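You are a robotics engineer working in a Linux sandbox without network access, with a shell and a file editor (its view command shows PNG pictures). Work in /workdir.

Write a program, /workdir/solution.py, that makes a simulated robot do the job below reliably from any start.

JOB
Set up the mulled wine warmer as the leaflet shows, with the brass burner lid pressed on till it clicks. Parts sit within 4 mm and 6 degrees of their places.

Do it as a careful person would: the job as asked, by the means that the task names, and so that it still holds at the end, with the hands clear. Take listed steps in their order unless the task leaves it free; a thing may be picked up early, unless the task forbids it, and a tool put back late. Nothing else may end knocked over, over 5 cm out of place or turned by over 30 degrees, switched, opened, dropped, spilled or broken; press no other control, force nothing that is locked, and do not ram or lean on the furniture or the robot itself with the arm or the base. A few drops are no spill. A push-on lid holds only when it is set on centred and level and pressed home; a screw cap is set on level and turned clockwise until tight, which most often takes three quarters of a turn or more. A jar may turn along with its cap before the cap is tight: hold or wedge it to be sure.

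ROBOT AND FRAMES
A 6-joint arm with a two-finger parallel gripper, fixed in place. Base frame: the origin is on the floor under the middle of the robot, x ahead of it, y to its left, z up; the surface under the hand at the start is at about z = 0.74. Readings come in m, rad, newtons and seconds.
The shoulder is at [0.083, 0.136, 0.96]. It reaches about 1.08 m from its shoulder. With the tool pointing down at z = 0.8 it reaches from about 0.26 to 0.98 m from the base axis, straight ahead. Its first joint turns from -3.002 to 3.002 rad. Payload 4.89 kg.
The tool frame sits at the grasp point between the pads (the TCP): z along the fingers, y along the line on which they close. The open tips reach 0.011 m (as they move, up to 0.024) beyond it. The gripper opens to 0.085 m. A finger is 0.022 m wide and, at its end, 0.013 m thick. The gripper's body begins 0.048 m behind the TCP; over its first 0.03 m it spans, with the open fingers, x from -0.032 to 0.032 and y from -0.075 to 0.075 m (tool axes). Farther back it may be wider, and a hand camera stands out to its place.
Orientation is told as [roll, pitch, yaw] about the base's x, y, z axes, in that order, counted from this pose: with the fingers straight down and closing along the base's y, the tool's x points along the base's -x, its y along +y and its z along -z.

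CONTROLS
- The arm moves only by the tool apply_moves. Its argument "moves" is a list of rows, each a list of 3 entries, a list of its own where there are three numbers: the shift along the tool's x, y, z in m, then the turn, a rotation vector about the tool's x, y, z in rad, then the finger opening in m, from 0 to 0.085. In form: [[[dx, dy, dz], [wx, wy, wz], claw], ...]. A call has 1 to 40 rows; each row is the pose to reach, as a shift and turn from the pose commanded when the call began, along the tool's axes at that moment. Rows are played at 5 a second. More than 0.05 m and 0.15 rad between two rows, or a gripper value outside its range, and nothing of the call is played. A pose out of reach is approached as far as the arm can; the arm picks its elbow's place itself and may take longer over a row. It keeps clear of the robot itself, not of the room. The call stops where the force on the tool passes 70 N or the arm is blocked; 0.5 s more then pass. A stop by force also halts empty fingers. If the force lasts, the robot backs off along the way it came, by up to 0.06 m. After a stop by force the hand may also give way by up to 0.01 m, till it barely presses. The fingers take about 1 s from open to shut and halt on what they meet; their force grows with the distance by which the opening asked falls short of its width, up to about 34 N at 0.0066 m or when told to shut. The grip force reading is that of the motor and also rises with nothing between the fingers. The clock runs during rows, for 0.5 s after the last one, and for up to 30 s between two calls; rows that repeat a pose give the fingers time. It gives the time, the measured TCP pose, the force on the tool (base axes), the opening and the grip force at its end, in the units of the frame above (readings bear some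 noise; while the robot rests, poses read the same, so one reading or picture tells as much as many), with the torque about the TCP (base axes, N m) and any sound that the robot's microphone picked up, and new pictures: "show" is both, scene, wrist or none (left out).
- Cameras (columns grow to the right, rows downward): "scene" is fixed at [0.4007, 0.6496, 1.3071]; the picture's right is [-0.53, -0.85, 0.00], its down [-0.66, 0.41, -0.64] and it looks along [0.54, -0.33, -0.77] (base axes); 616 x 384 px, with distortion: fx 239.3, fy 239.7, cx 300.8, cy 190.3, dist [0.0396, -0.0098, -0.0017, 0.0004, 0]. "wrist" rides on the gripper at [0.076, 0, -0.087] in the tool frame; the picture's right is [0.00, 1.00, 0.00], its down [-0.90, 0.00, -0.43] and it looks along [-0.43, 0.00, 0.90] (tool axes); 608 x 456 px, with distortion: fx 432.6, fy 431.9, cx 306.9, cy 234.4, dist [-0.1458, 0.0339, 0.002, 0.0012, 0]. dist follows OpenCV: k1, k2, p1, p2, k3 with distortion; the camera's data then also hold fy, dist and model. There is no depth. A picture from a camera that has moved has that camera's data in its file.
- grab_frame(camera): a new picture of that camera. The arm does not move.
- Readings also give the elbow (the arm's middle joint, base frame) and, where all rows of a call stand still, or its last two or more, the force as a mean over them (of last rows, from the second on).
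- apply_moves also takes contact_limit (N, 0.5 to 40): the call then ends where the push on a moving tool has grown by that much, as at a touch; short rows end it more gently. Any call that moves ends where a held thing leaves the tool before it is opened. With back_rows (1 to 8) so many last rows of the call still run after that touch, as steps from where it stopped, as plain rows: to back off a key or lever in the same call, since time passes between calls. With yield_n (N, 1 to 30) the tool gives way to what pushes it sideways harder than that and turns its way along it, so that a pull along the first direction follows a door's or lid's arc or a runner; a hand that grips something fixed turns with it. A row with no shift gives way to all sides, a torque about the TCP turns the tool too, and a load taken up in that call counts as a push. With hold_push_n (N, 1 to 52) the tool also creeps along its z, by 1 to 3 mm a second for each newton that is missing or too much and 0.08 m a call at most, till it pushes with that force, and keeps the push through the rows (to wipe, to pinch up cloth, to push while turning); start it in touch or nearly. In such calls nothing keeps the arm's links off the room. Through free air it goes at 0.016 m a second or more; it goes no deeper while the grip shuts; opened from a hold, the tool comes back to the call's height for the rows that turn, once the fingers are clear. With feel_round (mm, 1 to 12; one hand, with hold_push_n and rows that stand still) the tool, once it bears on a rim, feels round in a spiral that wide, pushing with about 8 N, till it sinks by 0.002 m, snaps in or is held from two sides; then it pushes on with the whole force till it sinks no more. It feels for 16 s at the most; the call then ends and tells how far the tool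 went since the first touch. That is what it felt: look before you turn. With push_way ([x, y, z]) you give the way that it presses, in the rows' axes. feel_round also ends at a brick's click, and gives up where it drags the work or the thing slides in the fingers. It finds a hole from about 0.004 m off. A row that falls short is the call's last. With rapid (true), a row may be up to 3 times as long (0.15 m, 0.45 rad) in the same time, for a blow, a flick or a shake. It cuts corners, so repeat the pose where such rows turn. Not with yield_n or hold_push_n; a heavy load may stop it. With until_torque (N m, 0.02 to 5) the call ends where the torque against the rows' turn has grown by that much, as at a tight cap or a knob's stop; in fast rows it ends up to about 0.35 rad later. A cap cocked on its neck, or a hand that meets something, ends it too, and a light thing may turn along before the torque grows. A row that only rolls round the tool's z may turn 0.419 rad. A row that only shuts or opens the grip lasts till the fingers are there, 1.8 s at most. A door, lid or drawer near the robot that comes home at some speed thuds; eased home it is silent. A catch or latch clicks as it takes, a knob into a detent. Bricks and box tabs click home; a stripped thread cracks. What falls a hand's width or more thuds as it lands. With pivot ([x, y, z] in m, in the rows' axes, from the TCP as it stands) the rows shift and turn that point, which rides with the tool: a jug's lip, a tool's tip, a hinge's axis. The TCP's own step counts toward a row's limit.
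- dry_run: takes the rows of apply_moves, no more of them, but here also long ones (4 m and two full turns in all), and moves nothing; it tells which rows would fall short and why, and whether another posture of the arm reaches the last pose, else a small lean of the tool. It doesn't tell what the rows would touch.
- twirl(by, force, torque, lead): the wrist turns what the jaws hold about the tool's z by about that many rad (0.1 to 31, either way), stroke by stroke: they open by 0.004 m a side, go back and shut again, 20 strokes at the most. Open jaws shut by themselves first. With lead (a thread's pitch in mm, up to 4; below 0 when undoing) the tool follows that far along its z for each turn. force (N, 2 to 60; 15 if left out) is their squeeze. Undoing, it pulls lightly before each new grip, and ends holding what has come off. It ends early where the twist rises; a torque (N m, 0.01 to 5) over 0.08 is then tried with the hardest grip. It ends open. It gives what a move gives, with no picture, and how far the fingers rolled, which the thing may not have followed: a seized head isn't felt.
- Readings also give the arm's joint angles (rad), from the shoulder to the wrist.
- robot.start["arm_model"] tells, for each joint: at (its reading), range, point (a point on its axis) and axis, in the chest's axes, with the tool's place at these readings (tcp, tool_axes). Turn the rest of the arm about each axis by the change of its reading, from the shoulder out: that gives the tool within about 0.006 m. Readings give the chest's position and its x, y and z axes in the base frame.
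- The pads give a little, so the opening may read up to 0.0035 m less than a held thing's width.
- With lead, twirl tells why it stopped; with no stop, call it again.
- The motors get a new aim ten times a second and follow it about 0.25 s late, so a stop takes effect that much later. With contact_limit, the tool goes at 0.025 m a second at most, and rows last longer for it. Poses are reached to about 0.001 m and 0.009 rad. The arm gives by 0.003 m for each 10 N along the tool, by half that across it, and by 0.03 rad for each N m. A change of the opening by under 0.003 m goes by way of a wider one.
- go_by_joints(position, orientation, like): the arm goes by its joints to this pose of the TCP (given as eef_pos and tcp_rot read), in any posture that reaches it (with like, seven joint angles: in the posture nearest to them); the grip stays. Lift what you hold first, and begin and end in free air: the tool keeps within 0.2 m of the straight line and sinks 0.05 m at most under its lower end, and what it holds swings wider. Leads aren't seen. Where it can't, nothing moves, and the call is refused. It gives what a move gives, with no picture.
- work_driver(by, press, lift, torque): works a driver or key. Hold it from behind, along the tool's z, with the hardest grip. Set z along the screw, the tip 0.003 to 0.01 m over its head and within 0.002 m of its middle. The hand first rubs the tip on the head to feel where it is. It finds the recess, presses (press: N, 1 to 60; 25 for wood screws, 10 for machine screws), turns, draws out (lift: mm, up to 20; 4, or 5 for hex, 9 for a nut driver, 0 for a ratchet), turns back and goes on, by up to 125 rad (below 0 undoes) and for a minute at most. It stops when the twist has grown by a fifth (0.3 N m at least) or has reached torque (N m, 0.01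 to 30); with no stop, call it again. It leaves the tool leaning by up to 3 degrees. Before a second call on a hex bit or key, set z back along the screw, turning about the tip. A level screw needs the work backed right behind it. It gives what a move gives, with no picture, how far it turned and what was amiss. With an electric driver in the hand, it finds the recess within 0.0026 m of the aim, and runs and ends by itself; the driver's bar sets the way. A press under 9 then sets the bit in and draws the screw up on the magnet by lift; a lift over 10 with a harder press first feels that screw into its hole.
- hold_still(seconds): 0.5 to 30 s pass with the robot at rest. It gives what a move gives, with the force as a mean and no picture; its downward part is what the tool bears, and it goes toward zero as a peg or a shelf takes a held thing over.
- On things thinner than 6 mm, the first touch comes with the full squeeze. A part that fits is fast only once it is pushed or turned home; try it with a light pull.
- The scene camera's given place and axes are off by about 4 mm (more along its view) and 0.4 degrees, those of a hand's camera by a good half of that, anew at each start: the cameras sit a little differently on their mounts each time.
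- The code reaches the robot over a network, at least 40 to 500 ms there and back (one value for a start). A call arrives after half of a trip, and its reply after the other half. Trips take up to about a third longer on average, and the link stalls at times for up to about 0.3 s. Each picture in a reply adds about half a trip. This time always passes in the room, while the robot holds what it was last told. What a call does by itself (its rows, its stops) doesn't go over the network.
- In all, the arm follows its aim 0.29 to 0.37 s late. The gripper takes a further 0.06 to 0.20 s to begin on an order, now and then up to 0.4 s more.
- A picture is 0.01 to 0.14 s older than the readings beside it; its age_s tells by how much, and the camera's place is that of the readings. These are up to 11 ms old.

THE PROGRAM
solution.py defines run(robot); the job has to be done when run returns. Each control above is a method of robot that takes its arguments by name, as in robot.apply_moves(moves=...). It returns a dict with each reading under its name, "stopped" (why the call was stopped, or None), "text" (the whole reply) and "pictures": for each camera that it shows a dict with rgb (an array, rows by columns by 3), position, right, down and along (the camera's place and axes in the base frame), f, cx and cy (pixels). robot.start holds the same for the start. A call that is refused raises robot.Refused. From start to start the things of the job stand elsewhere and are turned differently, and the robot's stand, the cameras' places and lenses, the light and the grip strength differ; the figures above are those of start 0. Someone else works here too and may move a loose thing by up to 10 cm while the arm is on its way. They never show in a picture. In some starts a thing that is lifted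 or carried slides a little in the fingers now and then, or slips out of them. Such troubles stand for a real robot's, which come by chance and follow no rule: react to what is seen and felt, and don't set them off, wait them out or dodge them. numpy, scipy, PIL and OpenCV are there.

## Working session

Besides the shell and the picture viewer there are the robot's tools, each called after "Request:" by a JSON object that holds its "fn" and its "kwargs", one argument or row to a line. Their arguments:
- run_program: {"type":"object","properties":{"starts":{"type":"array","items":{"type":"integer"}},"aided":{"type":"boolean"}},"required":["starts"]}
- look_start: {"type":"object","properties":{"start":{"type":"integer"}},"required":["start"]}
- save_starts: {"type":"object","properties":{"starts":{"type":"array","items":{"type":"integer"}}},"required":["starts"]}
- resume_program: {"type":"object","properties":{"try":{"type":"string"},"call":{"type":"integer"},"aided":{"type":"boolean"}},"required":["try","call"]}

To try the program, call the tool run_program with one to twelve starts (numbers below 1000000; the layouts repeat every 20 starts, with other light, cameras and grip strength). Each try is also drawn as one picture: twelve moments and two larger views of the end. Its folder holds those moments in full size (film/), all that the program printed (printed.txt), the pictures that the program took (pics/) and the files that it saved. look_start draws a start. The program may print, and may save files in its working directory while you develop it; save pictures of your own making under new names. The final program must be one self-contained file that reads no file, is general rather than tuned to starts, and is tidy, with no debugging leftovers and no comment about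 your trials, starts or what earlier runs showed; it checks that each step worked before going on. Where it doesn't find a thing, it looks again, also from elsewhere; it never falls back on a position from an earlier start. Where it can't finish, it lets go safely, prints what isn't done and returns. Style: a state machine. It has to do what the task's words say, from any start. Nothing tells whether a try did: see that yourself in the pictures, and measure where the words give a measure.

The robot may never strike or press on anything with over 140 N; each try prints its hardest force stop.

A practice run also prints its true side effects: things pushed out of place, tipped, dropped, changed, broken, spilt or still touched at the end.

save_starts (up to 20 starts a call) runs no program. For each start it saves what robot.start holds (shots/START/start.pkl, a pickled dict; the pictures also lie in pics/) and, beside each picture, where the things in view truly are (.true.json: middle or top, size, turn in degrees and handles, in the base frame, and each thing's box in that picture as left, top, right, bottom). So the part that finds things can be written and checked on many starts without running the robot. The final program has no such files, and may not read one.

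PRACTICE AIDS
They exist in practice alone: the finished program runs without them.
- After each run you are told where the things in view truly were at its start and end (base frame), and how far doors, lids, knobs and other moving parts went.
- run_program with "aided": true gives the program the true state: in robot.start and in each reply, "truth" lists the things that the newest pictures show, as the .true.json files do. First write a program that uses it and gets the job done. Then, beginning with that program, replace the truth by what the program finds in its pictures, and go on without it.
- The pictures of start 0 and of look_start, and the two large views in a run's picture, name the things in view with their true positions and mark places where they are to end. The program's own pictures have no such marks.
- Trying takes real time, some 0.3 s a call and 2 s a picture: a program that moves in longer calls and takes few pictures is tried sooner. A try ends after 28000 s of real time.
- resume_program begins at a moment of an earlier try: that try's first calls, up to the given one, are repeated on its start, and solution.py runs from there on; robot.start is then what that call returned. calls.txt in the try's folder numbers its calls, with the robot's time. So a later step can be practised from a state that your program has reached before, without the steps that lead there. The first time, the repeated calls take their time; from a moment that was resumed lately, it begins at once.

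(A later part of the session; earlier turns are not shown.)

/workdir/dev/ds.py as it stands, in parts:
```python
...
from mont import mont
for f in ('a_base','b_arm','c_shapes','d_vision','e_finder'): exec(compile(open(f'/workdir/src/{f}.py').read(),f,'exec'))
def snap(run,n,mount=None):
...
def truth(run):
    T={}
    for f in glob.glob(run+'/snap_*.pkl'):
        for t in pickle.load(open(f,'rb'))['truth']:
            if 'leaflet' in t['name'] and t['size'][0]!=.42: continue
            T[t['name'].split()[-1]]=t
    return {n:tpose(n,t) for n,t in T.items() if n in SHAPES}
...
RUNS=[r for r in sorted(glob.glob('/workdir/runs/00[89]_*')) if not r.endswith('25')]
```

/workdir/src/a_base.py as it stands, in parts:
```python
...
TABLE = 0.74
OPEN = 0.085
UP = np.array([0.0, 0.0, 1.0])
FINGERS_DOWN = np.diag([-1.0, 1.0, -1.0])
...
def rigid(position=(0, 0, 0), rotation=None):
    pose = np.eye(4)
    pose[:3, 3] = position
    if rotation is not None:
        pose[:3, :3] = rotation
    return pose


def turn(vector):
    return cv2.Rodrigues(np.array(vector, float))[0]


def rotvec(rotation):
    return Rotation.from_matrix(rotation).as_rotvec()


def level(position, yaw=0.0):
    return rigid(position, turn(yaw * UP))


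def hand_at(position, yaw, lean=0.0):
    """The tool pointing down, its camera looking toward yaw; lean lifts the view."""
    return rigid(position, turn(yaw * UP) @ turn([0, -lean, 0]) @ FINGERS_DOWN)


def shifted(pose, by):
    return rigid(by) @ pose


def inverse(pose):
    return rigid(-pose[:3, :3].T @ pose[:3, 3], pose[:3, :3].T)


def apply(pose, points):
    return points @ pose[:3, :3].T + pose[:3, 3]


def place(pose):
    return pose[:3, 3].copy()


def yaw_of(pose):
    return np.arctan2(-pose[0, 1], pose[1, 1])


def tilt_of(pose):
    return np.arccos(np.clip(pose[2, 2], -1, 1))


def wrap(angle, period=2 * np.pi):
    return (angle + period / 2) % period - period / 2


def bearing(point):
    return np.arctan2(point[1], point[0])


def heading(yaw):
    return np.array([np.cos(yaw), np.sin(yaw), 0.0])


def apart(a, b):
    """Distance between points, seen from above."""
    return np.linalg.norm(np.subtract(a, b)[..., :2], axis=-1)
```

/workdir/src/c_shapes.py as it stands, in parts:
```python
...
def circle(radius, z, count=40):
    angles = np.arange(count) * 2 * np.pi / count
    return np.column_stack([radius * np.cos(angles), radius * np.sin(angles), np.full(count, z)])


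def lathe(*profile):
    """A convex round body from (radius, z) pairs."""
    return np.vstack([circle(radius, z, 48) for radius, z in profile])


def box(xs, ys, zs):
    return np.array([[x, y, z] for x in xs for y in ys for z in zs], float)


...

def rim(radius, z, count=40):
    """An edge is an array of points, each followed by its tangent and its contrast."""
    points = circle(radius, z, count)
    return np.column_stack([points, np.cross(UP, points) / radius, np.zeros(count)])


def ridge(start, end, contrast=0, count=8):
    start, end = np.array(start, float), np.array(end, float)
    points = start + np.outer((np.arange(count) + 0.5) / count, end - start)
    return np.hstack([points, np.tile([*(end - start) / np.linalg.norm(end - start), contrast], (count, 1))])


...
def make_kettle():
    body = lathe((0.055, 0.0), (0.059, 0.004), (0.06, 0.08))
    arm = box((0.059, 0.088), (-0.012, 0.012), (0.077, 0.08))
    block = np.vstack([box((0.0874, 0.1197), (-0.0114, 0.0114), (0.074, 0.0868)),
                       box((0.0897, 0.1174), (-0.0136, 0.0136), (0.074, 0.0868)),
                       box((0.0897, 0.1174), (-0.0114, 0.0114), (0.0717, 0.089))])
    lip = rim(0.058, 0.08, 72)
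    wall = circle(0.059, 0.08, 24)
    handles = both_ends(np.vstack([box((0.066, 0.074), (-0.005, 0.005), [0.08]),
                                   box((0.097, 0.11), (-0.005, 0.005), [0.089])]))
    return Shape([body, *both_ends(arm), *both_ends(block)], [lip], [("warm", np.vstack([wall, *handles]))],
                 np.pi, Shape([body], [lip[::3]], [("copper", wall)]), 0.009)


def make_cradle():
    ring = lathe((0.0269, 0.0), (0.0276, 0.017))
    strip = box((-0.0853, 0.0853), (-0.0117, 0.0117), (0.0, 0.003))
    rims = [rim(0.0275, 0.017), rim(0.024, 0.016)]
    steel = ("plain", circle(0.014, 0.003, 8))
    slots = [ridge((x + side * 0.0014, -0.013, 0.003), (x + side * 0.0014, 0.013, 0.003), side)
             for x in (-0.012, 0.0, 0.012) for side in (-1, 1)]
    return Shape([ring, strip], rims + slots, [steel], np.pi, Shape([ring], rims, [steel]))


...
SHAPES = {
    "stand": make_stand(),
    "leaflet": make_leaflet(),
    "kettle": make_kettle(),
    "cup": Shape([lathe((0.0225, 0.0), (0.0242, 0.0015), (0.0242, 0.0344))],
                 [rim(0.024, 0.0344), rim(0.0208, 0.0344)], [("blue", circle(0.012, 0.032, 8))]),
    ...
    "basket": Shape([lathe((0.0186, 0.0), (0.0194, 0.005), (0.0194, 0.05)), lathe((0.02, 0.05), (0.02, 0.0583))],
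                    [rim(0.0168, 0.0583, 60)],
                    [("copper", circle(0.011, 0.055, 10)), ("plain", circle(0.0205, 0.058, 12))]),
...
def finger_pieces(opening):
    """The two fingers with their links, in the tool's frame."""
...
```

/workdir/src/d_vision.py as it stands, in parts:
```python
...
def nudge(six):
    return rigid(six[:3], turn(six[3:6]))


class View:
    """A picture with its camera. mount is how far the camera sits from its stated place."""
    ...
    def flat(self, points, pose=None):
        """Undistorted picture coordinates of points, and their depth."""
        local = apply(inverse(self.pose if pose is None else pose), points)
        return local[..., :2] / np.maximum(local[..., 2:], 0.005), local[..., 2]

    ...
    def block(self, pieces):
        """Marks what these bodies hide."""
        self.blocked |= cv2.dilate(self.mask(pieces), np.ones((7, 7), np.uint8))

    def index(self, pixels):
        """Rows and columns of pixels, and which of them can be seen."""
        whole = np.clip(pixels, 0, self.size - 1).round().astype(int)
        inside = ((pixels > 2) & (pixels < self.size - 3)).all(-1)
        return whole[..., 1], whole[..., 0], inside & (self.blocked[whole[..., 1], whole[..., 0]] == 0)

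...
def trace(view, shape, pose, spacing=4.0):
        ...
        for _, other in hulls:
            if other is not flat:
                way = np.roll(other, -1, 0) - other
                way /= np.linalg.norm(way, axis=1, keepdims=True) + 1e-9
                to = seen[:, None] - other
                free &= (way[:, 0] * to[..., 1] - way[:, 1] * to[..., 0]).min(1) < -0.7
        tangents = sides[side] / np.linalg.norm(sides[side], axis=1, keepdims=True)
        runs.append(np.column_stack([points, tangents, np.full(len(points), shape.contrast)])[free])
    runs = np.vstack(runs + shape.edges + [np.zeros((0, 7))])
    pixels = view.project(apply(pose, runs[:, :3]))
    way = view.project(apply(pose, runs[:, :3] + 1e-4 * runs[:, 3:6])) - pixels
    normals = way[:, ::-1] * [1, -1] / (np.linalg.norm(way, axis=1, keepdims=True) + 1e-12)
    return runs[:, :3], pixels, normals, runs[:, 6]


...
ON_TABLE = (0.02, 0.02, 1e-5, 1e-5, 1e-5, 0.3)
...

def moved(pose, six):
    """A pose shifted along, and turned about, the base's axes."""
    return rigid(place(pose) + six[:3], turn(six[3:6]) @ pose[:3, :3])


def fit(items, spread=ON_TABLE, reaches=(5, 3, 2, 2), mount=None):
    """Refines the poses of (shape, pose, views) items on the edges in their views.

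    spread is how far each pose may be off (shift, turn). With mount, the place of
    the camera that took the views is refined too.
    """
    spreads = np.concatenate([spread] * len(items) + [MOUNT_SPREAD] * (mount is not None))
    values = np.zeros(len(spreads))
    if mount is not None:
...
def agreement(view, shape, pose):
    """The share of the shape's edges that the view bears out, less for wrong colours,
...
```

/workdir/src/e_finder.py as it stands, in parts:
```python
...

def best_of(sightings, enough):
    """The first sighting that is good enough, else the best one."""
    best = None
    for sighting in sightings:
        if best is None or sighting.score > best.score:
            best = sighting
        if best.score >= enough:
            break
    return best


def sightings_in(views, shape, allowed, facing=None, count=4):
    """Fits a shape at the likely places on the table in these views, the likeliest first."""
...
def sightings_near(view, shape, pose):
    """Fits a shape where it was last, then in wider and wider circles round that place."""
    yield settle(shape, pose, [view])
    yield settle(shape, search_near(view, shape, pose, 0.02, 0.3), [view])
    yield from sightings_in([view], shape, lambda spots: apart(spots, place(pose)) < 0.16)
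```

```bash
cd /workdir && python3 - <<'EOF'
s=open('src/c_shapes.py').read()
s=s.replace('def rim(radius, z, count=40):','def rim(radius, z, count=240):')
s=s.replace('lip = rim(0.058, 0.08, 72)','lip = rim(0.058, 0.08, 600)').replace('[lip[::3]]','[lip]')
s=s.replace('rim(0.0168, 0.0583, 60)','rim(0.0168, 0.0583)')
s=s.replace('contrast=0, count=8','contrast=0, count=24')
s=s.replace('''    slots = [ridge((x + side * 0.0014, -0.013, 0.003), (x + side * 0.0014, 0.013, 0.003), side)''','''    slots = [ridge((x + side * 0.0014, -0.013, 0.0037), (x + side * 0.0014, 0.013, 0.0037), side)''')
s=s.replace('ring = lathe((0.0269, 0.0), (0.0276, 0.017))','ring = lathe((0.0269, 0.0), (0.0276, 0.0173))').replace("(0.0, 0.003))\n    rims","(0.0, 0.0033))\n    rims").replace('rim(0.024, 0.016)','rim(0.0238, 0.016)')
open('src/c_shapes.py','w').write(s)
s=open('src/d_vision.py').read()
s=s.replace('''    runs = np.vstack(runs + shape.edges + [np.zeros((0, 7))])''','''    for edge in shape.edges:
        pitch = np.linalg.norm(np.diff(view.flat(apply(pose, edge[:, :3]))[0] * view.focal, axis=0), axis=1).mean()
        runs.append(edge[::max(1, round(spacing / max(pitch, 0.01)))])
    runs = np.vstack(runs + [np.zeros((0, 7))])''')
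open('src/d_vision.py','w').write(s)
EOF
cat > src/b_arm.py <<'EOF'
# ---------------------------------------------------------------- the arm

ARM_AXIS = np.array([0.06, 0.0, 0.96])      # the first joint's axis, at the shoulder's height
ARM_LENGTH = 0.817                          # upper arm and forearm together


def arm_bearing(point):
    """Direction of the arm's plane with the wrist at a point: the wrist is offset from it."""
    return bearing(point - ARM_AXIS) - np.arcsin(0.134 / max(apart(point, ARM_AXIS), 0.2))


def wrist_roll(pose):
    return wrap(yaw_of(pose) - arm_bearing(place(pose)))


def wrist_joints(pose):
    """The middles of the wrist's three housings, from the hand to the forearm."""
    last = place(pose) - 0.242 * pose[:3, 2]
    left = heading(arm_bearing(last) + np.pi / 2)
    back = np.cross(left, pose[:3, 2])
    middle = last + 0.1 * back / np.linalg.norm(back)
    return last, middle, middle - 0.127 * left


def stretch(pose):
    """How far the arm is stretched out; 1 with the elbow straight."""
    return np.linalg.norm(wrist_joints(pose)[2] - ARM_AXIS) / ARM_LENGTH


def within_reach(pose, most=0.985):
    """The pose, moved toward or away from the robot if the arm needs that."""
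    outward = heading(bearing(place(pose) - ARM_AXIS))
    pose = shifted(pose, outward * max(0.0, 0.27 - apart(place(pose), ARM_AXIS)))
    for _ in range(3):
        pose = shifted(pose, -outward * max(0.0, stretch(pose) - most) * ARM_LENGTH)
    return pose


def path(start, goal, step=0.035, swing=0.13):
    """Poses along a straight line; the wrist rolls the way that stays inside its range."""
    yaws = [arm_bearing(place(pose)) + wrist_roll(pose) for pose in (start, goal)]
    leans = [turn(-yaw * UP) @ pose[:3, :3] for yaw, pose in zip(yaws, (start, goal))]
    lean = rotvec(leans[1] @ leans[0].T)
    shift, spin = place(goal) - place(start), yaws[1] - yaws[0]
    count = max(1, int(np.ceil(max(np.linalg.norm(shift) / step,
                                   np.hypot(spin, np.linalg.norm(lean)) / swing))))
    return [rigid(place(start) + t * shift, turn((yaws[0] + t * spin) * UP) @ turn(t * lean) @ leans[0])
            for t in np.arange(1, count + 1) / count]


class Arm:
    """Moves the tool to poses in the base frame and keeps track of the commanded pose."""

    ROWS = 40

    def __init__(self, robot):
        self.robot = robot
        self.reading = robot.start
        self.aim = self.pose
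        self.claw = OPEN
        self.heard = ""

    @property
    def pose(self):
        rotation = Rotation.from_euler("xyz", self.reading["tcp_rot"]).as_matrix()
        return rigid(self.reading["eef_pos"], rotation @ FINGERS_DOWN)

    @property
    def opening(self):
        return self.reading["opening"]

    def rows(self, poses):
        steps = [inverse(self.aim) @ pose for pose in poses]
        return [[place(s).tolist(), rotvec(s[:3, :3]).tolist(), float(self.claw)] for s in steps]

    def play(self, poses, **options):
        """Plays the poses; tells whether all of them ran without a stop."""
        for first in range(0, len(poses), self.ROWS):
            chunk = poses[first:first + self.ROWS]
            self.reading = self.robot.apply_moves(moves=self.rows(chunk), **options)
            self.heard += str(self.reading.get("heard", ""))
            self.aim = chunk[-1]
            if self.reading["stopped"] or np.linalg.norm(place(self.aim) - place(self.pose)) > 0.008:
                self.aim = self.pose
            if self.reading["stopped"]:
                return False
        return True

    def move(self, goal, step=0.035, **options):
        poses = path(self.aim, goal, step)
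        return self.play(poses + poses[-1:], **options)

    def land(self, goal, **options):
        """Moves to a pose and corrects what the readings show to be left over."""
        done = self.move(goal, **options)
        for _ in range(4):
            shift, spin = place(goal) - place(self.pose), rotvec(goal[:3, :3] @ self.pose[:3, :3].T)
            if not done or (np.abs(shift).max() < 0.0005 and np.abs(spin).max() < 0.005):
                break
            done = self.move(moved(self.aim, 0.8 * np.concatenate([shift, spin])))
        return done

    def lift(self, height, step=0.02, **options):
        return self.move(shifted(self.aim, height * UP), step, **options)

    def grip(self, claw):
        self.claw = claw
        return self.play([self.aim] * 2)


EOF
python3 - <<'EOF'
s=open('/workdir/src/d_vision.py').read()
a=s.index('def moved(');b=s.index('def fit(')
blk=s[a:b];s=s[:a]+s[b:]
open('/workdir/src/d_vision.py','w').write(s)
s=open('/workdir/src/a_base.py').read()
s=s.replace('def inverse(pose):',blk+'def inverse(pose):')
open('/workdir/src/a_base.py','w').write(s)
EOF
cat > src/f_plan.py <<'EOF'
# ---------------------------------------------------------------- room to move

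WAYS = np.vstack([circle(np.cos(up), np.sin(up), 120) for up in np.radians([-60, -30, 0, 30, 60])] + [UP, -UP])
HOUSING = lathe((0.035, -0.055), (0.06, -0.03), (0.06, 0.03), (0.035, 0.055))[::4]
HAND = [box((-0.013, 0.013), (-0.076, 0.076), (-0.1, -0.024)),
        lathe((0.039, -0.048), (0.039, -0.2))[::3],
        box((0.03, 0.097), (-0.016, 0.016), (-0.12, -0.077)),
        box((-0.061, -0.03), (-0.025, 0.025), (-0.12, -0.074))]


def bodies(name, pose):
    return [apply(pose, piece) for piece in SHAPES[name].pieces]


def hand_bodies(pose, opening):
    return ([apply(pose, piece) for piece in finger_pieces(opening) + HAND]
            + [HOUSING + joint for joint in wrist_joints(pose)])


class Room:
    """Things that stand about, each convex piece as how far it reaches in many directions."""

    def __init__(self, poses):
        self.extents = np.array([(body @ WAYS.T).max(0) for name, pose in poses.items()
                                 for body in bodies(name, pose)]).reshape(-1, len(WAYS))

    def gap(self, pose, opening, load=()):
        """The least distance from these things to the hand and the pieces that it holds."""
        moving = hand_bodies(pose, opening) + [apply(pose, piece) for piece in load]
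        lows = np.array([(body @ WAYS.T).min(0) for body in moving])
        return (lows[:, None] - self.extents).max(2).min(initial=1.0)

    def route(self, start, goal, opening, load, lowest):
        """The lowest way up, across and down that keeps clear, and its least gap."""
        wanted = min(0.03, *(self.gap(pose, opening, load) - 0.002 for pose in (start, goal)))
        best = (-1.0, None)
        for height in max(start[2, 3], goal[2, 3], lowest) + np.arange(7) * 0.04:
            poses = [start]
            for corner in [shifted(pose, (height - pose[2, 3]) * UP) for pose in (start, goal)] + [goal]:
                if np.abs(corner - poses[-1]).max() > 1e-4:
                    poses += path(poses[-1], corner)
            poses = [within_reach(pose) for pose in poses[1:]] or [goal]
            gap = min(self.gap(pose, opening, load) for pose in poses)
            if gap > best[0]:
                best = (gap, poses)
            if gap >= wanted:
                break
        return best


def awkwardness(pose, gap):
    """What speaks against a pose of the hand: little room, a far roll, a stretched arm."""
    return (40 * max(0.0, 0.025 - gap) + 100 * max(0.0, 0.008 - gap) + 0.06 * wrist_roll(pose) ** 2
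            + 10 * max(0.0, stretch(pose) - 0.95))


@dataclass
class Step:
    """One step of the leaflet."""
    part: str
    task: str
    base: str           # what the part rests on
    rise: float         # its underside over that of its base
    entry: float        # how far over its seat it still touches nothing
    height: float       # the grasp over its underside
    width: float        # the opening with the part held
    touch: float = 3.5  # the push that tells of the seat, in newtons

    @property
    def wide(self):
        return self.width + 0.024

    def grasps(self, pose):
        """Poses of the hand that would grasp the part, each with what speaks against it."""
        yaws = np.radians(np.arange(0, 360, 15))
        for lean in (0.0, 0.15, -0.15, 0.3, -0.3):
            point = (self.height + 0.011 * abs(lean)) * UP
            for yaw in yaws:
                askew = abs(wrap(yaw, np.pi)) if SHAPES[self.part].period else 0.0
                if askew > (0.8 if self.part == "kettle" else 0.55):
                    continue
                for side in (-0.059, 0.059) if self.part == "kettle" else (0.0,):
                    hand = hand_at(point + side * heading(yaw + np.pi / 2), yaw, lean)
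                    yield pose @ hand, 2 * abs(lean) + 0.6 * askew


STEPS = [
    Step("cup", "the fuel cup in the stand's ring", "stand", 0.010, 0.012, 0.035, 0.0475),
    Step("lid", "the burner lid pressed onto the cup", "cup", 0.028, 0.011, 0.036, 0.031),
    Step("kettle", "the kettle in the forks", "stand", 0.073, 0.031, 0.073, 0.0048, 6.0),
    Step("basket", "the spice basket in the kettle's ring", "kettle", 0.004, 0.014, 0.064, 0.040),
    Step("cradle", "the sugar cradle across the kettle", "kettle", 0.080, 0.022, 0.025, 0.0547),
    Step("loaf", "the sugar loaf in the cradle", "cradle", 0.003, 0.020, 0.072, 0.039),
]


EOF
cat > src/g_job.py <<'EOF'
# ---------------------------------------------------------------- the job

SURE = 0.7              # a score that tells a thing from others at a distance
SEEN = 0.55             # one that confirms it where it is expected
HIGH = 1.16             # from here the hand surveys the table
IN_HAND = (0.003, 0.003, 0.003, 0.04, 0.04, 0.04)
ON_SEAT = (0.005, 0.005, 0.002, 0.02, 0.02, 0.05)


class Trouble(Exception):
    """A step went wrong; the machine goes on in the given state."""

    def __init__(self, what, state):
        super().__init__(what)
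        self.state = state


class Job:
    """The state machine. Each state is a method that returns the next state."""

    TROUBLES = 8        # for each step

    def __init__(self, robot):
        self.robot = robot
        self.arm = Arm(robot)
        self.mount = np.zeros(6)
        self.poses = {}         # where things were seen last
        self.built = []         # the parts that are in their places
        self.held = None        # the held part's pose in the tool's frame
        self.hand = None        # the pose that the hand is making for
        self.troubles = 0

    @property
    def step(self):
        return STEPS[len(self.built)]

    def run(self):
        state = self.survey
        while state:
            try:
                state = state()
            except Trouble as trouble:
                print(f"{trouble}.")
                self.troubles += 1
                state = trouble.state if self.troubles <= self.TROUBLES else self.give_up

    # ------------------------------------------------------------ seeing and moving

    def look(self):
        picture = self.robot.grab_frame(camera="wrist")["pictures"]["wrist"]
        return View(picture, self.mount, self.arm.pose, self.arm.opening)

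    def room(self, *left_out):
        return Room({name: pose for name, pose in self.poses.items() if name not in left_out})

    def load(self):
        return [] if self.held is None else bodies(self.step.part, self.held)

    def moved_freely(self, done):
        """Checks a move through free air."""
        if self.held is not None and self.arm.opening < self.step.width * 0.5:
            self.held = None
            raise Trouble(f"The {self.step.part} slipped out of the fingers", self.recover)
        if not done:
            raise Trouble(f"The arm was stopped on its way ({self.arm.reading['stopped']})", self.back_off)

    def travel(self, goal):
        room = self.room() if self.held is None else self.room(self.step.part)
        lowest = TABLE if "leaflet" in self.poses else 1.12
        gap, poses = room.route(self.arm.aim, within_reach(goal), max(self.arm.claw, self.arm.opening),
                                self.load(), lowest)
        self.moved_freely(self.arm.play(poses + poses[-1:]))

    def look_from(self, goal):
        self.travel(goal)
        return self.look()

    def over_stand(self, z):
        """The hand over the stand, its camera clear of the forks."""
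        middle = place(self.poses["stand"])
        yaw = arm_bearing(middle)
        return hand_at([*middle[:2], z], yaw + wrap(yaw_of(self.poses["stand"]) + np.pi / 2 - yaw, np.pi))

    @staticmethod
    def lookouts(middle, turns, lean=0.22):
        """Poses from which the camera looks all round a point."""
        point = middle * min(1.0, 0.6 / apart(middle, 0 * UP))
        return [hand_at([*point[:2], HIGH], bearing(point) + np.radians(by), lean) for by in turns]

    def free_for(self, name):
        """Tells of places on the table whether a thing could stand there."""
        def allowed(spots):
            free = apart(spots, ARM_AXIS) < 1.15
            if "stand" in self.poses:
                free &= apart(spots, place(self.poses["stand"])) < 0.75
            for other, pose in self.poses.items():
                x, y, _ = np.moveaxis(apply(inverse(pose), spots), -1, 0)
                if other == "leaflet":
                    free &= (other == name) | (y < 0) | (abs(x + 0.134) > 0.22)
                elif other != name and name != "stand":
                    free &= np.hypot(x, y) > 0.035
            return free
        return allowed

    def find(self, name, views):
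        facing = place(self.poses["stand"]) if name == "leaflet" else None
        return best_of(sightings_in(views, SHAPES[name], self.free_for(name), facing), SURE + 0.05)

    def seek(self, name, views, lookouts):
        """Finds a thing in the views, or else from one lookout after another."""
        lookouts, doubted = list(lookouts), []
        while True:
            found = self.find(name, views)
            if found and found.score >= SURE:
                self.poses[name] = found.pose
                return True
            if found and found.score > 0.4 and len(doubted) < 4 and "stand" in self.poses \
                    and all(apart(place(found.pose), spot) > 0.02 for spot in doubted):
                doubted.append(place(found.pose))
                views = [self.look_from(self.lookout_toward(doubted[-1]))]
            elif lookouts:
                views = [self.look_from(lookouts.pop(0))]
            else:
                return False

    def lookout_toward(self, spot):
        """A pose for a better look at a doubtful spot, which stays near the stand."""
        middle = place(self.poses["stand"])
        way = bearing(spot - middle)
        point = middle + heading(way) * np.clip(apart(spot, middle) - 0.12, 0.0, 0.32)
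        return hand_at([*point[:2], 1.08], way)

    # ------------------------------------------------------------ states

    def survey(self):
        """Finds the stand, gauges the hand's camera on it, and finds all the rest."""
        self.poses.clear()
        scene = View(self.robot.grab_frame(camera="scene")["pictures"]["scene"])
        if not self.seek("stand", [scene], self.lookouts(place(self.arm.pose), (0, 60, 120, -60, -120))):
            raise Trouble("The stand wasn't found", self.survey)
        middle = place(self.poses["stand"])
        views = [self.look_from(pose) for pose in self.lookouts(middle, (70, 20, -30, -80, -130))]
        found = best_of((found for view in views[1:] if (found := self.find("stand", [view]))), 0.85)
        if not found or found.score < SEEN:
            raise Trouble("The stand isn't where it seemed to be", self.survey)
        self.poses["stand"], = fit([(SHAPES["stand"], found.pose, views)], ON_TABLE, (9, 6, 4, 3, 2), self.mount)
        middle = place(self.poses["stand"])
        more = self.lookouts(middle, (-100, -50, 0, 50, 100, 150), 0.4) + self.lookouts(middle, (150, 50, -50, -150), 0)
        for name in ("leaflet", "kettle", "cup", "lid", "basket", "loaf", "cradle"):
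            self.seek(name, views, more)
        near = [self.look_from(hand_at([*middle[:2], 1.0], bearing(middle) + by)) for by in (-1.6, 1.4)]
        stand, = fit([(SHAPES["stand"], self.poses["stand"], views + near)], ON_TABLE, (5, 4, 3, 2, 2), self.mount)
        if min(agreement(view, SHAPES["stand"], stand)[0] for view in near) < SURE:
            raise Trouble("The stand has moved", self.survey)
        self.poses["stand"] = stand
        self.troubles = 0
        return self.approach

    def search(self):
        """Looks again for a part that isn't where it was."""
        name, middle = self.step.part, place(self.poses["stand"])
        last = self.poses.pop(name, None)
        lookouts = self.lookouts(middle, (20, -30, -80, -130, 70, 120)) + self.lookouts(middle, (150, 50, -50, -150), 0)
        if last is not None:
            lookouts.insert(0, hand_at([*place(last)[:2], 1.1], arm_bearing(place(last))))
        self.arm.grip(OPEN)
        if not self.seek(name, [self.look_from(lookouts[0])], lookouts[1:]):
            raise Trouble(f"The {name} wasn't found", self.search)
        return self.approach

    def choose_grasp(self):
        step, room = self.step, self.room(self.step.part)
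        best = (np.inf, None)
        for hand, cost in step.grasps(self.poses[step.part]):
            above = shifted(hand, 0.065 * UP)
            if stretch(above) < 0.985 and cost + awkwardness(above, 1.0) < best[0]:
                hover = within_reach(shifted(hand, 0.19 * UP))
                gap = min(room.gap(pose, step.wide) for pose in (hand, above, hover))
                if gap > 0.002 and cost + awkwardness(above, gap) < best[0]:
                    best = (cost + awkwardness(above, gap), hand)
        if best[1] is None:
            raise Trouble(f"There is no room to grasp the {step.part}", self.search)
        return best[1]

    def follow(self, view, earlier=()):
        """Finds the part afresh in a near view; tells whether it is still where it was."""
        name = self.step.part
        found = best_of(sightings_near(view, SHAPES[name], self.poses[name]), SURE)
        if found.score < SEEN:
            raise Trouble(f"The {name} isn't where it was", self.search)
        stayed = np.linalg.norm(apply(found.pose, [[0.1 * bool(SHAPES[name].period), 0, 0]] * np.array([[1], [-1]]))
                                - apply(self.poses[name], [[0.1 * bool(SHAPES[name].period), 0, 0]] * np.array([[1], [-1]])),
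                                axis=1).max() < (0.002 if earlier else 0.012)
        self.poses[name] = settle(SHAPES[name], found.pose, [view, *earlier]).pose if stayed else found.pose
        return stayed

    def approach(self):
        """Brings the open hand just over the part, checking twice where the part is."""
        step = self.step
        if step.part not in self.poses:
            return self.search
        self.arm.claw = OPEN
        self.hand = self.choose_grasp()
        grasp = inverse(self.poses[step.part]) @ self.hand
        view = self.look_from(shifted(self.hand, 0.19 * UP))
        if not self.follow(view):
            raise Trouble(f"The {step.part} has moved", self.approach)
        self.arm.claw = step.wide
        self.moved_freely(self.arm.move(within_reach(shifted(self.poses[step.part] @ grasp, 0.065 * UP))))
        if not self.follow(self.look(), [view]):
            raise Trouble(f"The {step.part} has moved", self.approach)
        self.hand = self.poses[step.part] @ grasp
        return self.grasp

    def grasp(self):
        """Lowers the fingers round the part, shuts them and lifts it a little."""
        step, arm = self.step, self.arm
        if not arm.land(self.hand, step=0.005, contact_limit=6):
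            raise Trouble(f"The fingers touched something on their way to the {step.part}", self.back_off)
        arm.grip(0.0)
        if abs(arm.opening - step.width) > 0.003:
            arm.grip(step.wide)
            raise Trouble(f"The fingers didn't shut on the {step.part} as they should", self.back_off)
        self.held = inverse(arm.pose) @ self.poses[step.part]
        pinch = apply(inverse(self.poses[step.part]), place(self.hand))
        self.held[1, 3] -= apply(self.held, pinch)[1]
        self.moved_freely(arm.lift(0.04, 0.01))
        self.gauge_hold(self.look())
        return self.carry

    def gauge_hold(self, view):
        """Measures how the part sits in the fingers, where it may have slid or swung."""
        name = self.step.part
        guesses = [nudge([along, 0, down, 0, swing, 0]) @ self.held for swing in (0, 0.15, -0.15, 0.3, -0.3)
                   for down in (0, 0.005, 0.01, 0.015) for along in (0, 0.004, -0.004)]
        found = best_of((settle(SHAPES[name], view.hand @ guess, [view], IN_HAND, (8, 5, 3, 2, 2))
                         for guess in guesses), SURE)
        if found.score > 0.4:
            self.held = inverse(view.hand) @ found.pose
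        self.poses[name] = view.hand @ self.held
        view.block(bodies(name, self.poses[name]))

    def seat_pose(self):
        """Where the part belongs, turned like the stand."""
        stand, base = self.poses["stand"], self.poses[self.step.base]
        x, y, _ = apply(inverse(stand), place(base))
        rises = {step.part: step.rise for step in STEPS}
        height, name = 0.0, self.step.part
        while name != "stand":
            height += rises[name]
            name = next(step.base for step in STEPS if step.part == name)
        return stand @ rigid([x, 0.0 if self.step.part == "cradle" else y, height])

    def choose_turn(self):
        """The turn of the part on its seat that leaves the hand most room."""
        step = self.step
        room = self.room(step.part, *self.built)
        yaws = np.arange(0, 2 * np.pi - 0.01, SHAPES[step.part].period or np.pi / 24)
        hands = [self.seat_pose() @ level(0 * UP, yaw) @ inverse(self.held) for yaw in yaws]
        costs = [awkwardness(hand, min(room.gap(shifted(hand, z * UP), step.width + 0.014) for z in (0, 0.04, 0.08)))
                 for hand in hands]
        return yaws[np.argmin(costs)]

    def seated_hand(self):
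        return self.seat_pose() @ level(0 * UP, self.yaw) @ inverse(self.held)

    def stack_stayed(self, view):
        """Checks the stand, or the kettle that hides it, and follows it if it was moved."""
        name = "kettle" if "kettle" in self.built else "stand"
        before = self.poses[name]
        found = settle(SHAPES[name], before, [view])
        return found.score >= SEEN and apart(place(found.pose), place(before)) < 0.002 \
            and abs(wrap(yaw_of(found.pose) - yaw_of(before))) < 0.02

    def carry(self):
        """Carries the part over its seat and checks both."""
        step = self.step
        self.yaw = self.choose_turn()
        rise = max(0.09, TABLE + 0.2 - self.seat_pose()[2, 3])
        view = self.look_from(shifted(self.seated_hand(), rise * UP))
        self.gauge_hold(view)
        if not self.stack_stayed(view):
            raise Trouble("The stand isn't where it was", self.refind_stand)
        return self.seat

    def refind_stand(self):
        name = "kettle" if "kettle" in self.built else "stand"
        middle = place(self.poses["stand"])
        for lookout in self.lookouts(middle, (0, 60, -60), 0):
            view = self.look_from(lookout)
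            if self.held is not None:
                view.block(bodies(self.step.part, view.hand @ self.held))
            found = best_of(sightings_near(view, SHAPES[name], self.poses[name]), 0.85)
            if found.score >= SURE:
                change = found.pose @ inverse(self.poses[name])
                for thing in ["stand", *self.built]:
                    self.poses[thing] = change @ self.poses[thing]
                return self.approach if self.held is None else self.carry
        raise Trouble("The stand wasn't found", self.refind_stand)

    def seat(self):
        """Lines the part up just over its seat and lowers it till it bears."""
        step, arm = self.step, self.arm
        self.moved_freely(arm.move(shifted(self.seated_hand(), (step.entry + 0.006) * UP), 0.02))
        self.gauge_hold(self.look())
        self.moved_freely(arm.land(shifted(self.seated_hand(), step.entry * UP)))
        free = arm.lift(-step.entry - 0.006, 0.0025, contact_limit=step.touch)
        self.moved_freely(True)
        short = arm.pose[2, 3] - self.seated_hand()[2, 3]
        if free or short > (0.0048 if step.part == "lid" else 0.0035):
            arm.lift(step.entry + 0.006 - short)
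            raise Trouble(f"The {step.part} didn't go into its seat", self.carry)
        return self.press if step.part == "lid" else self.release

    def press(self):
        """Presses the lid home till it clicks."""
        arm = self.arm
        arm.heard = ""
        arm.play([arm.aim] * 15, hold_push_n=45)
        arm.aim = arm.pose
        if not arm.heard:
            arm.lift(0.02, 0.005)
            raise Trouble("The lid didn't click", self.carry)
        return self.release

    def release(self):
        step, arm = self.step, self.arm
        self.poses[step.part] = self.seat_pose() @ level(0 * UP, self.yaw)
        self.held = None
        arm.grip(step.width + 0.014)
        self.moved_freely(arm.lift(0.07))
        return self.check

    def check(self):
        """Looks whether the part sits where it belongs."""
        step, seat = self.step, self.poses[self.step.part]
        self.arm.claw = OPEN
        view = self.look_from(self.over_stand(max(0.96, seat[2, 3] + step.height + 0.15)))
        found = settle(SHAPES[step.part], seat, [view], ON_SEAT, (8, 5, 3, 2, 2))
        if found.score < 0.4:
            raise Trouble(f"The {step.part} isn't seen in its place", self.search)
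        off = inverse(seat) @ found.pose
        if np.linalg.norm(place(off)) > 0.004 or tilt_of(off) > 0.07:
            self.poses[step.part] = found.pose
            raise Trouble(f"The {step.part} sits askew", self.approach)
        self.poses[step.part] = settle(SHAPES[step.part], seat, [view]).pose
        self.built.append(step.part)
        self.troubles = 0
        return self.approach if len(self.built) < len(STEPS) else self.finish

    def back_off(self):
        self.arm.lift(0.06)
        return self.approach if self.held is None else self.carry

    def recover(self):
        return self.search

    def finish(self):
        self.arm.lift(0.02)
        print("The mulled wine warmer is set up.")

    def give_up(self):
        print("Not done: " + "; ".join(step.task for step in STEPS[len(self.built):]) + ".")


def run(robot):
    Job(robot).run()
EOF
cat > dev/tail.py <<'EOF'


# ======== development logging
import pickle, time, traceback
_LOG = open('log.txt', 'w', buffering=1)
def log(*a): print(*a, file=_LOG)
class _Spy:
    def __init__(s, robot): s._r = robot; s.start = robot.start; s.Refused = robot.Refused; s.truth = {}; s.n = 0; s.calls = 0
    def __getattr__(s, k):
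        f = getattr(s._r, k)
        def g(**kw):
            o = f(**kw); s.calls += 1
            if k == 'grab_frame':
                s.truth = {t['name'].split()[-1]: t for t in o.get('truth') or []}; s.last = o
            else:
                opts = {a: b for a, b in kw.items() if a != 'moves'}
                log(f"   #{s.calls} {k} n={len(kw.get('moves', []))} {opts or ''} t={o.get('time')} p={o.get('eef_pos')} r={o.get('tcp_rot')} F={o.get('mean force', o.get('ft_force'))} op={o.get('opening')}",
                    ('STOP ' + o['stopped'][:110]) if o.get('stopped') else '', ('HEARD ' + o['heard']) if o.get('heard') else '', 'SHORT ' + o['text'][-300:] if 'short' in o.get('text', '') else '')
            return o
        return g
def _fmt(p): return f"{(place(p) * 1e3).round(1)} yaw {np.degrees(yaw_of(p)):.1f} tilt {np.degrees(tilt_of(p)):.1f}"
class DevJob(Job):
    def look(s):
        v = super().look(); r = s.robot; pic = dict(r.last['pictures']['wrist']); pic['rgb'] = cv2.imencode('.png', pic['rgb'][:, :, ::-1])[1]
        pickle.dump(dict(pic=pic, hand=v.hand, truth=r.last.get('truth'), opening=s.arm.opening, mount=s.mount.copy(), poses=dict(s.poses), held=s.held, built=list(s.built)), open(f'snap_{r.calls:03d}.pkl', 'wb'))
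        log(f'   #{r.calls} look'); return v
    def tr(s, n):
        t = s.robot.truth.get(n)
        return f" TRUE {t['centre'][:2]} foot {t['foot_top_z'][0]} yaw {t['yaw']} tilt {t['tilt']}" if t else ''
    def gauge_hold(s, view):
        super().gauge_hold(view); n = s.step.part
        log('   HELD', n, (place(s.held) * 1e3).round(1), 'world', _fmt(s.poses[n]), s.tr(n))
    def follow(s, view, earlier=()):
        r = super().follow(view, earlier); n = s.step.part
        log('   FOLLOW', n, r, _fmt(s.poses[n]), s.tr(n)); return r
_best_of, _settle = best_of, settle
def settle(shape, pose, views, *a, **k):
    r = _settle(shape, pose, views, *a, **k)
    log('      settle', next(n for n, x in SHAPES.items() if x is shape), len(views), f'{r.score:.2f}', _fmt(r.pose)); return r
def _wrap(name):
    f = getattr(Job, name)
    def g(s, *a):
        log(f'== {name} {STEPS[min(len(s.built), 5)].part} call {s.robot.calls} cpu {time.process_time():.0f}')
        try: r = f(s, *a)
        except Trouble as t: log('!! TROUBLE', t); raise
        if name == 'survey': log('   mount', (s.mount * 1e3).round(1), {n: _fmt(p) for n, p in s.poses.items()})
        if name == 'check': log('   CHECKED', s.built[-1], _fmt(s.poses[s.built[-1]]), s.tr(s.built[-1]))
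        return r
    setattr(DevJob, name, g)
for _n in [n for n in list(vars(Job))[list(vars(Job)).index('survey'):] if n in 'survey search approach grasp carry refind_stand seat press release check back_off recover finish give_up stand_up unfold put_down right_up'.split()]: _wrap(_n)
def run(robot):
    try: DevJob(_Spy(robot)).run()
    except Exception: log(traceback.format_exc()); raise
EOF
cat > build.sh <<'EOF'
#!/bin/sh
cd /workdir; if [ "$1" = final ]; then cat src/[a-g]_*.py > solution.py; else cat src/[a-g]_*.py dev/tail.py > solution.py; fi
python3 -m py_compile solution.py
EOF
chmod +x build.sh; ./build.sh; cd dev; sed -i "s/'e_finder')/'e_finder','f_plan','g_job')/" ds.py; python3 t5.py | grep -A5 -E "^(kettle|cradle)"
cat > t6.py <<'EOF'
from ds import *
CAL=pickle.load(open('cal.pkl','rb'))
class R: start=pickle.load(open('/workdir/shots/0/start.pkl','rb'))
for run in RUNS:
    j=Job(R);j.poses=dict(CAL[run][2]);line=run[-2:];t0=time.process_time()
    for st in STEPS:
        n=st.part;h=j.choose_grasp();g=j.room(n).gap(h,st.wide);j.held=inverse(h)@j.poses[n];j.yaw=j.choose_turn();sh=j.seated_hand()
        g2=j.room(n,*j.built).gap(sh,st.width+.014)
        gp,route=j.room(n).route(shifted(h,.04*UP),shifted(sh,max(.09,.94-j.seat_pose()[2,3])*UP),st.width,j.load(),TABLE)
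        line+=f" | {n[:3]} g{min(g,.099)*1e3:.0f} r{np.degrees(wrist_roll(h)):.0f}"+(f" L{np.pi-tilt_of(h):.2f}" if np.pi-tilt_of(h)>.01 else '')+(f" s{stretch(shifted(h,.065*UP)):.2f}" if stretch(h)>.93 else '')+f" /{min(g2,.099)*1e3:.0f} {min(gp,.099)*1e3:.0f}"
        j.poses[n]=sh@j.held;j.built.append(n);j.held=None
    print(line,f'{time.process_time()-t0:.0f}s')
EOF
python3 t6.py
```

```text
kettle table 0.89 [  1.2 -58.9  73.1]
   at    0.68 vis 0.25 [  2.3 -58.9  73. ] tilt [ 0.6 -0.2] yaw -0.2 
   lift  0.47 vis 0.20 [  2.4 -56.4  74.8] tilt [ 1. -1.] yaw 1.5 
   over  0.54 vis 0.20 [  2.6 -55.8  74.9] tilt [ 1.  -1.3] yaw 1.7 stand 0.98 0.37 [ 0.3 -0.5 -0. ]
   pre   0.51 vis 0.20 [  2.7 -56.   74.8] tilt [ 1.  -1.2] yaw 1.7 stand 0.29 0.13 [ 0.7 -0.5 -0. ]
   set   0.53 vis 0.20 [  2.5 -56.1  75.3] tilt [ 0.8 -1.3] yaw 1.8 
--
cradle table 0.92 [ 1.5  0.6 24.1]
   at    0.86 vis 0.89 [ 1.9  0.4 23.7] tilt [-0.7  0.1] yaw 0.1 
   lift  0.82 vis 0.75 [ 1.5 -0.1 23.7] tilt [-0.9  0.4] yaw -0.3 
   over  0.83 vis 0.76 [ 1.7  0.2 23.4] tilt [-1.   0.2] yaw -0.4 stand 0.00 0.52 [ 0.3 -0.7 -0. ]
   pre   0.78 vis 0.75 [ 1.5  0.  23.5] tilt [-0.9  0.4] yaw -0.5 stand 0.00 0.46 [ 0.9 -0.3 -0. ]
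   set   0.80 vis 0.75 [ 1.7  0.2 23.5] tilt [-0.8  0.3] yaw -0.5 Traceback (most recent call last):
  File "/workdir/dev/t6.py", line 7, in <module>
    n=st.part;h=j.choose_grasp();g=j.room(n).gap(h,st.wide);j.held=inverse(h)@j.poses[n];j.yaw=j.choose_turn();sh=j.seated_hand()
                ~~~~~~~~~~~~~~^^
  File "g_job", line 182, in choose_grasp
ds.Trouble: There is no room to grasp the basket
```

```bash
cd /workdir && python3 - <<'EOF'
s=open('src/f_plan.py').read()
s=s.replace("for lean in (0.0, 0.15, -0.15, 0.3, -0.3):","for lean in (0.0, 0.15, -0.15, 0.3, -0.3, 0.45, -0.45, 0.6, -0.6):")
s=s.replace('''def awkwardness(''','''def backed(pose, by):
    """The hand drawn back along its fingers."""
    return pose @ rigid([0, 0, -by])


def awkwardness(''')
open('src/f_plan.py','w').write(s)
s=open('src/g_job.py').read()
s=s.replace('''            above = shifted(hand, 0.065 * UP)
            if stretch(above) < 0.985 and cost + awkwardness(above, 1.0) < best[0]:
                hover = within_reach(shifted(hand, 0.19 * UP))
                gap = min(room.gap(pose, step.wide) for pose in (hand, above, hover))
''','''            above = backed(hand, NEAR)
            if max(stretch(hand), stretch(above)) < 0.985 and cost + awkwardness(above, 1.0) < best[0]:
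                load = bodies(step.part, inverse(hand) @ self.poses[step.part])
                coming = [backed(hand, by) for by in (0.0, 0.03, 0.11, 0.15, FAR)]
                leaving = [shifted(above, z * UP) for z in (0.0, 0.04, 0.08, 0.12)]
                gap = min([room.gap(within_reach(pose), step.wide) for pose in coming]
                          + [room.gap(within_reach(pose), step.wide, load) for pose in leaving])
''')
s=s.replace("self.look_from(shifted(self.hand, 0.19 * UP))","self.look_from(backed(self.hand, FAR))")
s=s.replace("within_reach(shifted(self.poses[step.part] @ grasp, 0.065 * UP))","backed(self.poses[step.part] @ grasp, NEAR)")
s=s.replace("arm.lift(0.04, 0.01))","arm.move(backed(arm.aim, NEAR), 0.013))")
s=s.replace("IN_HAND = ","FAR, NEAR = 0.19, 0.065  # from this far back the hand looks at a part before it grasps it\nIN_HAND = ",1)
open('src/g_job.py','w').write(s)
EOF
cd dev; sed -i 's/shifted(h,.04\*UP)/backed(h,NEAR)/; s/shifted(h,.065\*UP)/backed(h,NEAR)/' t6.py; python3 t6.py
```

```text
20 | cup g38 r5 /17 30 | lid g46 r1 /19 35 | ket g99 r-75 /55 30 | bas g20 r114 L0.60 /13 30 | cra g99 r-12 /67 73 | loa g30 r5 /53 76 4s
21 | cup g99 r-2 /17 39 | lid g37 r2 /19 54 | ket g99 r3 /55 37 | bas g33 r-1 /46 47 | cra g44 r-62 /67 56 | loa g62 r-7 /78 76 2s
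22 | cup g24 r39 /17 46 | lid g40 r4 /19 45 | ket g99 r14 /55 37 | bas g93 r-4 /46 38 | cra g57 r22 s0.97 /67 57 | loa g66 r-0 /71 76 2s
23 | cup g40 r3 /17 34 | lid g25 r13 /19 47 | ket g31 r79 /42 39 | bas g99 r-2 /30 47 | cra g66 r-83 /67 73 | loa g98 r0 /56 76 2s
24 | cup g49 r5 /17 35 | lid g97 r6 /19 30 | ket g99 r-61 /55 30 | bas g99 r-2 /30 30 | cra g46 r-68 /67 57 | loa g25 r61 L0.45 s0.94 /55 53 2s
26 | cup g40 r-40 /17 56 | lid g58 r-1 /19 46 | ket g99 r-88 /55 32 | bas g83 r1 /46 47 | cra g99 r-64 /67 73 | loa g52 r-0 /75 71 2s
27 | cup g62 r4 /17 40 | lid g99 r2 /19 62 | ket g68 r-46 /55 39 | bas g28 r7 /30 47 | cra g64 r66 /67 73 | loa g99 r-1 /54 76 2s
28 | cup g40 r6 /17 47 | lid g99 r-3 /19 60 | ket g95 r66 /55 30 | bas g28 r2 /46 40 | cra g33 r-65 /58 21 | loa g29 r1 L0.15 s0.97 /70 75 2s
29 | cup g36 r-3 /17 44 | lid g36 r5 s0.94 /19 35 | ket g92 r71 /55 30 | bas g99 r6 L0.15 s0.93 /34 47 | cra g36 r-17 /47 56 | loa g99 r3 /78 76 2s
30 | cup g40 r7 /17 57 | lid g99 r1 /19 52 | ket g99 r70 /55 39 | bas g37 r-7 /46 33 | cra g99 r-50 /67 73 | loa g23 r-23 /75 38 2s
31 | cup g26 r-0 /17 30 | lid g25 r-21 /19 30 | ket g99 r10 /55 30 | bas g26 r3 /46 42 | cra g61 r-37 /67 68 | loa g80 r-7 /71 76 2s
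32 | cup g65 r7 /17 61 | lid g41 r1 /19 46 | ket g90 r-29 /55 39 | bas g99 r-6 /30 47 | cra g92 r9 /67 73 | loa g28 r-22 /53 42 2s
33 | cup g52 r3 /17 61 | lid g91 r3 /19 52 | ket g71 r-9 L0.30 s0.94 /38 39 | bas g39 r2 /46 47 | cra g29 r-54 /58 27 | loa g99 r-2 /78 76 2s
34 | cup g57 r4 /17 58 | lid g30 r60 L0.30 s0.97 /2 45 | ket g99 r-0 /55 36 | bas g30 r46 /46 40 | cra g61 r36 /67 73 | loa g99 r-4 /75 76 2s
35 | cup g43 r-7 /17 31 | lid g40 r1 /19 30 | ket g96 r-24 /55 30 | bas g66 r5 /30 30 | cra g41 r-78 /67 48 | loa g99 r-3 /54 76 2s
36 | cup g38 r42 /17 40 | lid g69 r0 /19 62 | ket g99 r67 /55 34 | bas g32 r2 /30 47 | cra g26 r-88 /67 28 | loa g99 r-2 /53 76 2s
37 | cup g29 r-19 /17 48 | lid g32 r-5 /19 41 | ket g90 r-3 /55 39 | bas g95 r-1 /30 47 | cra g99 r-7 /67 73 | loa g47 r1 /56 70 2s
38 | cup g31 r-5 /17 60 | lid g45 r-3 /19 49 | ket g99 r-27 /55 39 | bas g86 r-5 /30 47 | cra g31 r-87 /58 30 | loa g99 r7 /56 76 2s
39 | cup g34 r3 /17 30 | lid g21 r50 /19 41 | ket g35 r-41 /55 30 | bas g47 r2 /45 47 | cra g99 r-72 /67 73 | loa g71 r3 /66 76 2s
```

```bash
cd /workdir && python3 - <<'EOF'
s=open('src/f_plan.py').read()
s=s.replace('''def hand_bodies(pose, opening):
    return ([apply(pose, piece) for piece in finger_pieces(opening) + HAND]
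            + [HOUSING + joint for joint in wrist_joints(pose)])
''','''def hand_bodies(pose, opening):
    """The hand and the wrist; with no opening given, without the fingers."""
    fingers = [] if opening is None else finger_pieces(opening)
    return [apply(pose, piece) for piece in fingers + HAND] + [HOUSING + joint for joint in wrist_joints(pose)]
''')
s=s.replace('''    def grasps(self''','''    @property
    def loose(self):
        return self.width + 0.014

    @property
    def turns(self):
        """The turns about the vertical at which the part may be set down."""
        return np.arange(0, 2 * np.pi - 0.01, SHAPES[self.part].period or np.pi / 24)

    @property
    def level(self):
        """The height of its underside over the table, once in its place."""
        return self.rise + sum(step.level for step in STEPS if step.part == self.base)

    def grasps(self''')
open('src/f_plan.py','w').write(s)

s=open('src/g_job.py').read()
a=s.index('    def follow(');b=s.index('    def approach(')
s=s[:a]+'''    def follow(self, view, earlier=()):
        """Finds the part afresh in a near view; tells whether it is still where it was."""
        name = self.step.part
        found = best_of(sightings_near(view, SHAPES[name], self.poses[name]), SURE)
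        if found.score < SEEN:
            raise Trouble(f"The {name} isn't where it was", self.search)
        stayed = travelled(name, self.poses[name], found.pose) < (0.003 if earlier else 0.012)
        self.poses[name] = settle(SHAPES[name], found.pose, [view, *earlier]).pose if stayed else found.pose
        return stayed

'''+s[b:]
a=s.index('    def seat_pose(');b=s.index('    def refind_stand(')
s=s[:a]+'''    def seat_pose(self):
        """Where the part belongs: on the middle of its base, turned like the stand."""
        stand = self.poses["stand"]
        x, y, _ = apply(inverse(stand), place(self.poses[self.step.base]))
        return stand @ rigid([x, 0.0 if self.step.part == "cradle" else y, self.step.level])

    def choose_turn(self):
        """The part on its seat, turned so as to leave the hand most room; None if there is too little."""
        step = self.step
        around, under = self.room(step.part, *self.built), self.room(step.part)
        best = (np.inf, None)
        for yaw in step.turns:
            target = self.seat_pose() @ level(0 * UP, yaw)
            hand = target @ inverse(self.held)
            gap = min(under.gap(hand, None), *(around.gap(shifted(hand, z * UP), step.loose) for z in (0, 0.04, 0.08)))
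            upright = step.part != "lid" or hand[2, 2] < -np.cos(0.1)
            if gap > 0.006 and upright and stretch(hand) < 0.98 and awkwardness(hand, gap) < best[0]:
                best = (awkwardness(hand, gap), target)
        return best[1]

    def choose_spot(self):
        """The part on a free spot of the table where it is easy to grasp anew."""
        step, room, middle = self.step, self.room(self.step.part), place(self.poses["stand"])
        best = (np.inf, None)
        for spot in middle + np.vstack([circle(radius, 0.0, 24) for radius in (0.17, 0.23, 0.29)]):
            if cv2.pointPolygonTest(self.area, tuple(spot[:2]), True) < 0:
                continue
            for yaw in np.arange(6) * np.pi / 3:
                target = level(spot, yaw)
                hand = target @ inverse(self.held)
                gap = room.gap(hand, step.wide, self.load()) - 0.02
                cost = awkwardness(hand, gap) + apart(spot, middle) + max(0.0, 10 * (stretch(hand) - 0.85))
                if cost < best[0]:
                    best = (cost, target)
        return best[1]

    def placing_hand(self, rise=0.0):
        return shifted(self.target @ inverse(self.held), rise * UP)

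    def stack_stayed(self, view):
        """Tells whether the stand, or the kettle that hides it, is where it was."""
        name = "kettle" if "kettle" in self.built else "stand"
        found = settle(SHAPES[name], self.poses[name], [view])
        return found.score >= SEEN and travelled(name, self.poses[name], found.pose) < 0.0025

    def carry(self):
        """Carries the part over its seat and checks both."""
        self.target = self.choose_turn()
        if self.target is None:
            return self.put_down
        view = self.look_from(self.placing_hand(max(0.09, 0.2 - self.step.level)))
        self.gauge_hold(view)
        if not self.stack_stayed(view):
            raise Trouble("The stand isn't where it was", self.refind_stand)
        return self.seat

    def put_down(self):
        """Sets the part on the table, to take a better hold of it or to let go."""
        self.target = self.choose_spot()
        self.gauge_hold(self.look_from(self.placing_hand(0.05)))
        if self.lower(0.012) > 0.004:
            self.arm.lift(0.03)
            raise Trouble(f"The {self.step.part} met something on the table", self.put_down)
        self.let_go()
        raise Trouble(f"The {self.step.part} needs a better hold", self.approach)

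    def lower(self, entry):
        """Lines the part up over its target and lowers it till it bears; gives how high it stayed."""
        self.moved_freely(self.arm.land(self.placing_hand(entry)))
        self.arm.lift(-entry - 0.006, 0.0025, contact_limit=self.step.touch)
        self.moved_freely(True)
        return self.arm.pose[2, 3] - self.placing_hand()[2, 3]

    def let_go(self):
        self.poses[self.step.part] = self.target
        self.held = None
        self.arm.grip(self.step.loose)
        self.moved_freely(self.arm.lift(0.07))

'''+s[b:]
a=s.index('    def seat(self)');b=s.index('    def press(')
s=s[:a]+'''    def seat(self):
        """Takes a last look at the part just over its seat and lowers it in."""
        step = self.step
        self.moved_freely(self.arm.move(self.placing_hand(step.entry + 0.006), 0.02))
        self.gauge_hold(self.look())
        short = self.lower(step.entry)
        if not -0.0045 < short < (0.0048 if step.part == "lid" else 0.0035):
            self.arm.lift(step.entry + 0.006 - short)
            raise Trouble(f"The {step.part} didn't go into its seat", self.carry)
        return self.press if step.part == "lid" else self.check

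'''+s[b:]
a=s.index('    def release(self)');b=s.index('        self.arm.claw = OPEN\n        view = self.look_from(self.over_stand')
s=s[:a]+'''    def check(self):
        """Lets go and looks whether the part sits where it belongs."""
        step, seat = self.step, self.target
        self.let_go()
'''+s[b:]
s=s.replace("        return self.release\n","        return self.check\n")
s=s.replace('''        self.troubles = 0

    @property''','''        self.target = None      # and that for the held part
        self.area = None        # the outline of what is known to be table
        self.troubles = 0

    @property''')
s=s.replace('''        self.poses["stand"] = stand
''','''        self.poses["stand"] = stand
        self.area = cv2.convexHull(np.float32([place(pose)[:2] for pose in self.poses.values()]))
''')
open('src/g_job.py','w').write(s)
s=open('src/e_finder.py').read()
s=s.replace('''def best_of(''','''def travelled(name, before, after):
    """How far a thing has gone between two poses, at its middle or at its ends."""
    period = SHAPES[name].period
    spin = abs(wrap(yaw_of(after) - yaw_of(before), period)) if period else 0.0
    return max(apart(place(before), place(after)), 0.1 * spin)


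def best_of(''')
open('src/e_finder.py','w').write(s)
EOF
./build.sh
```

```text
(no output)
```

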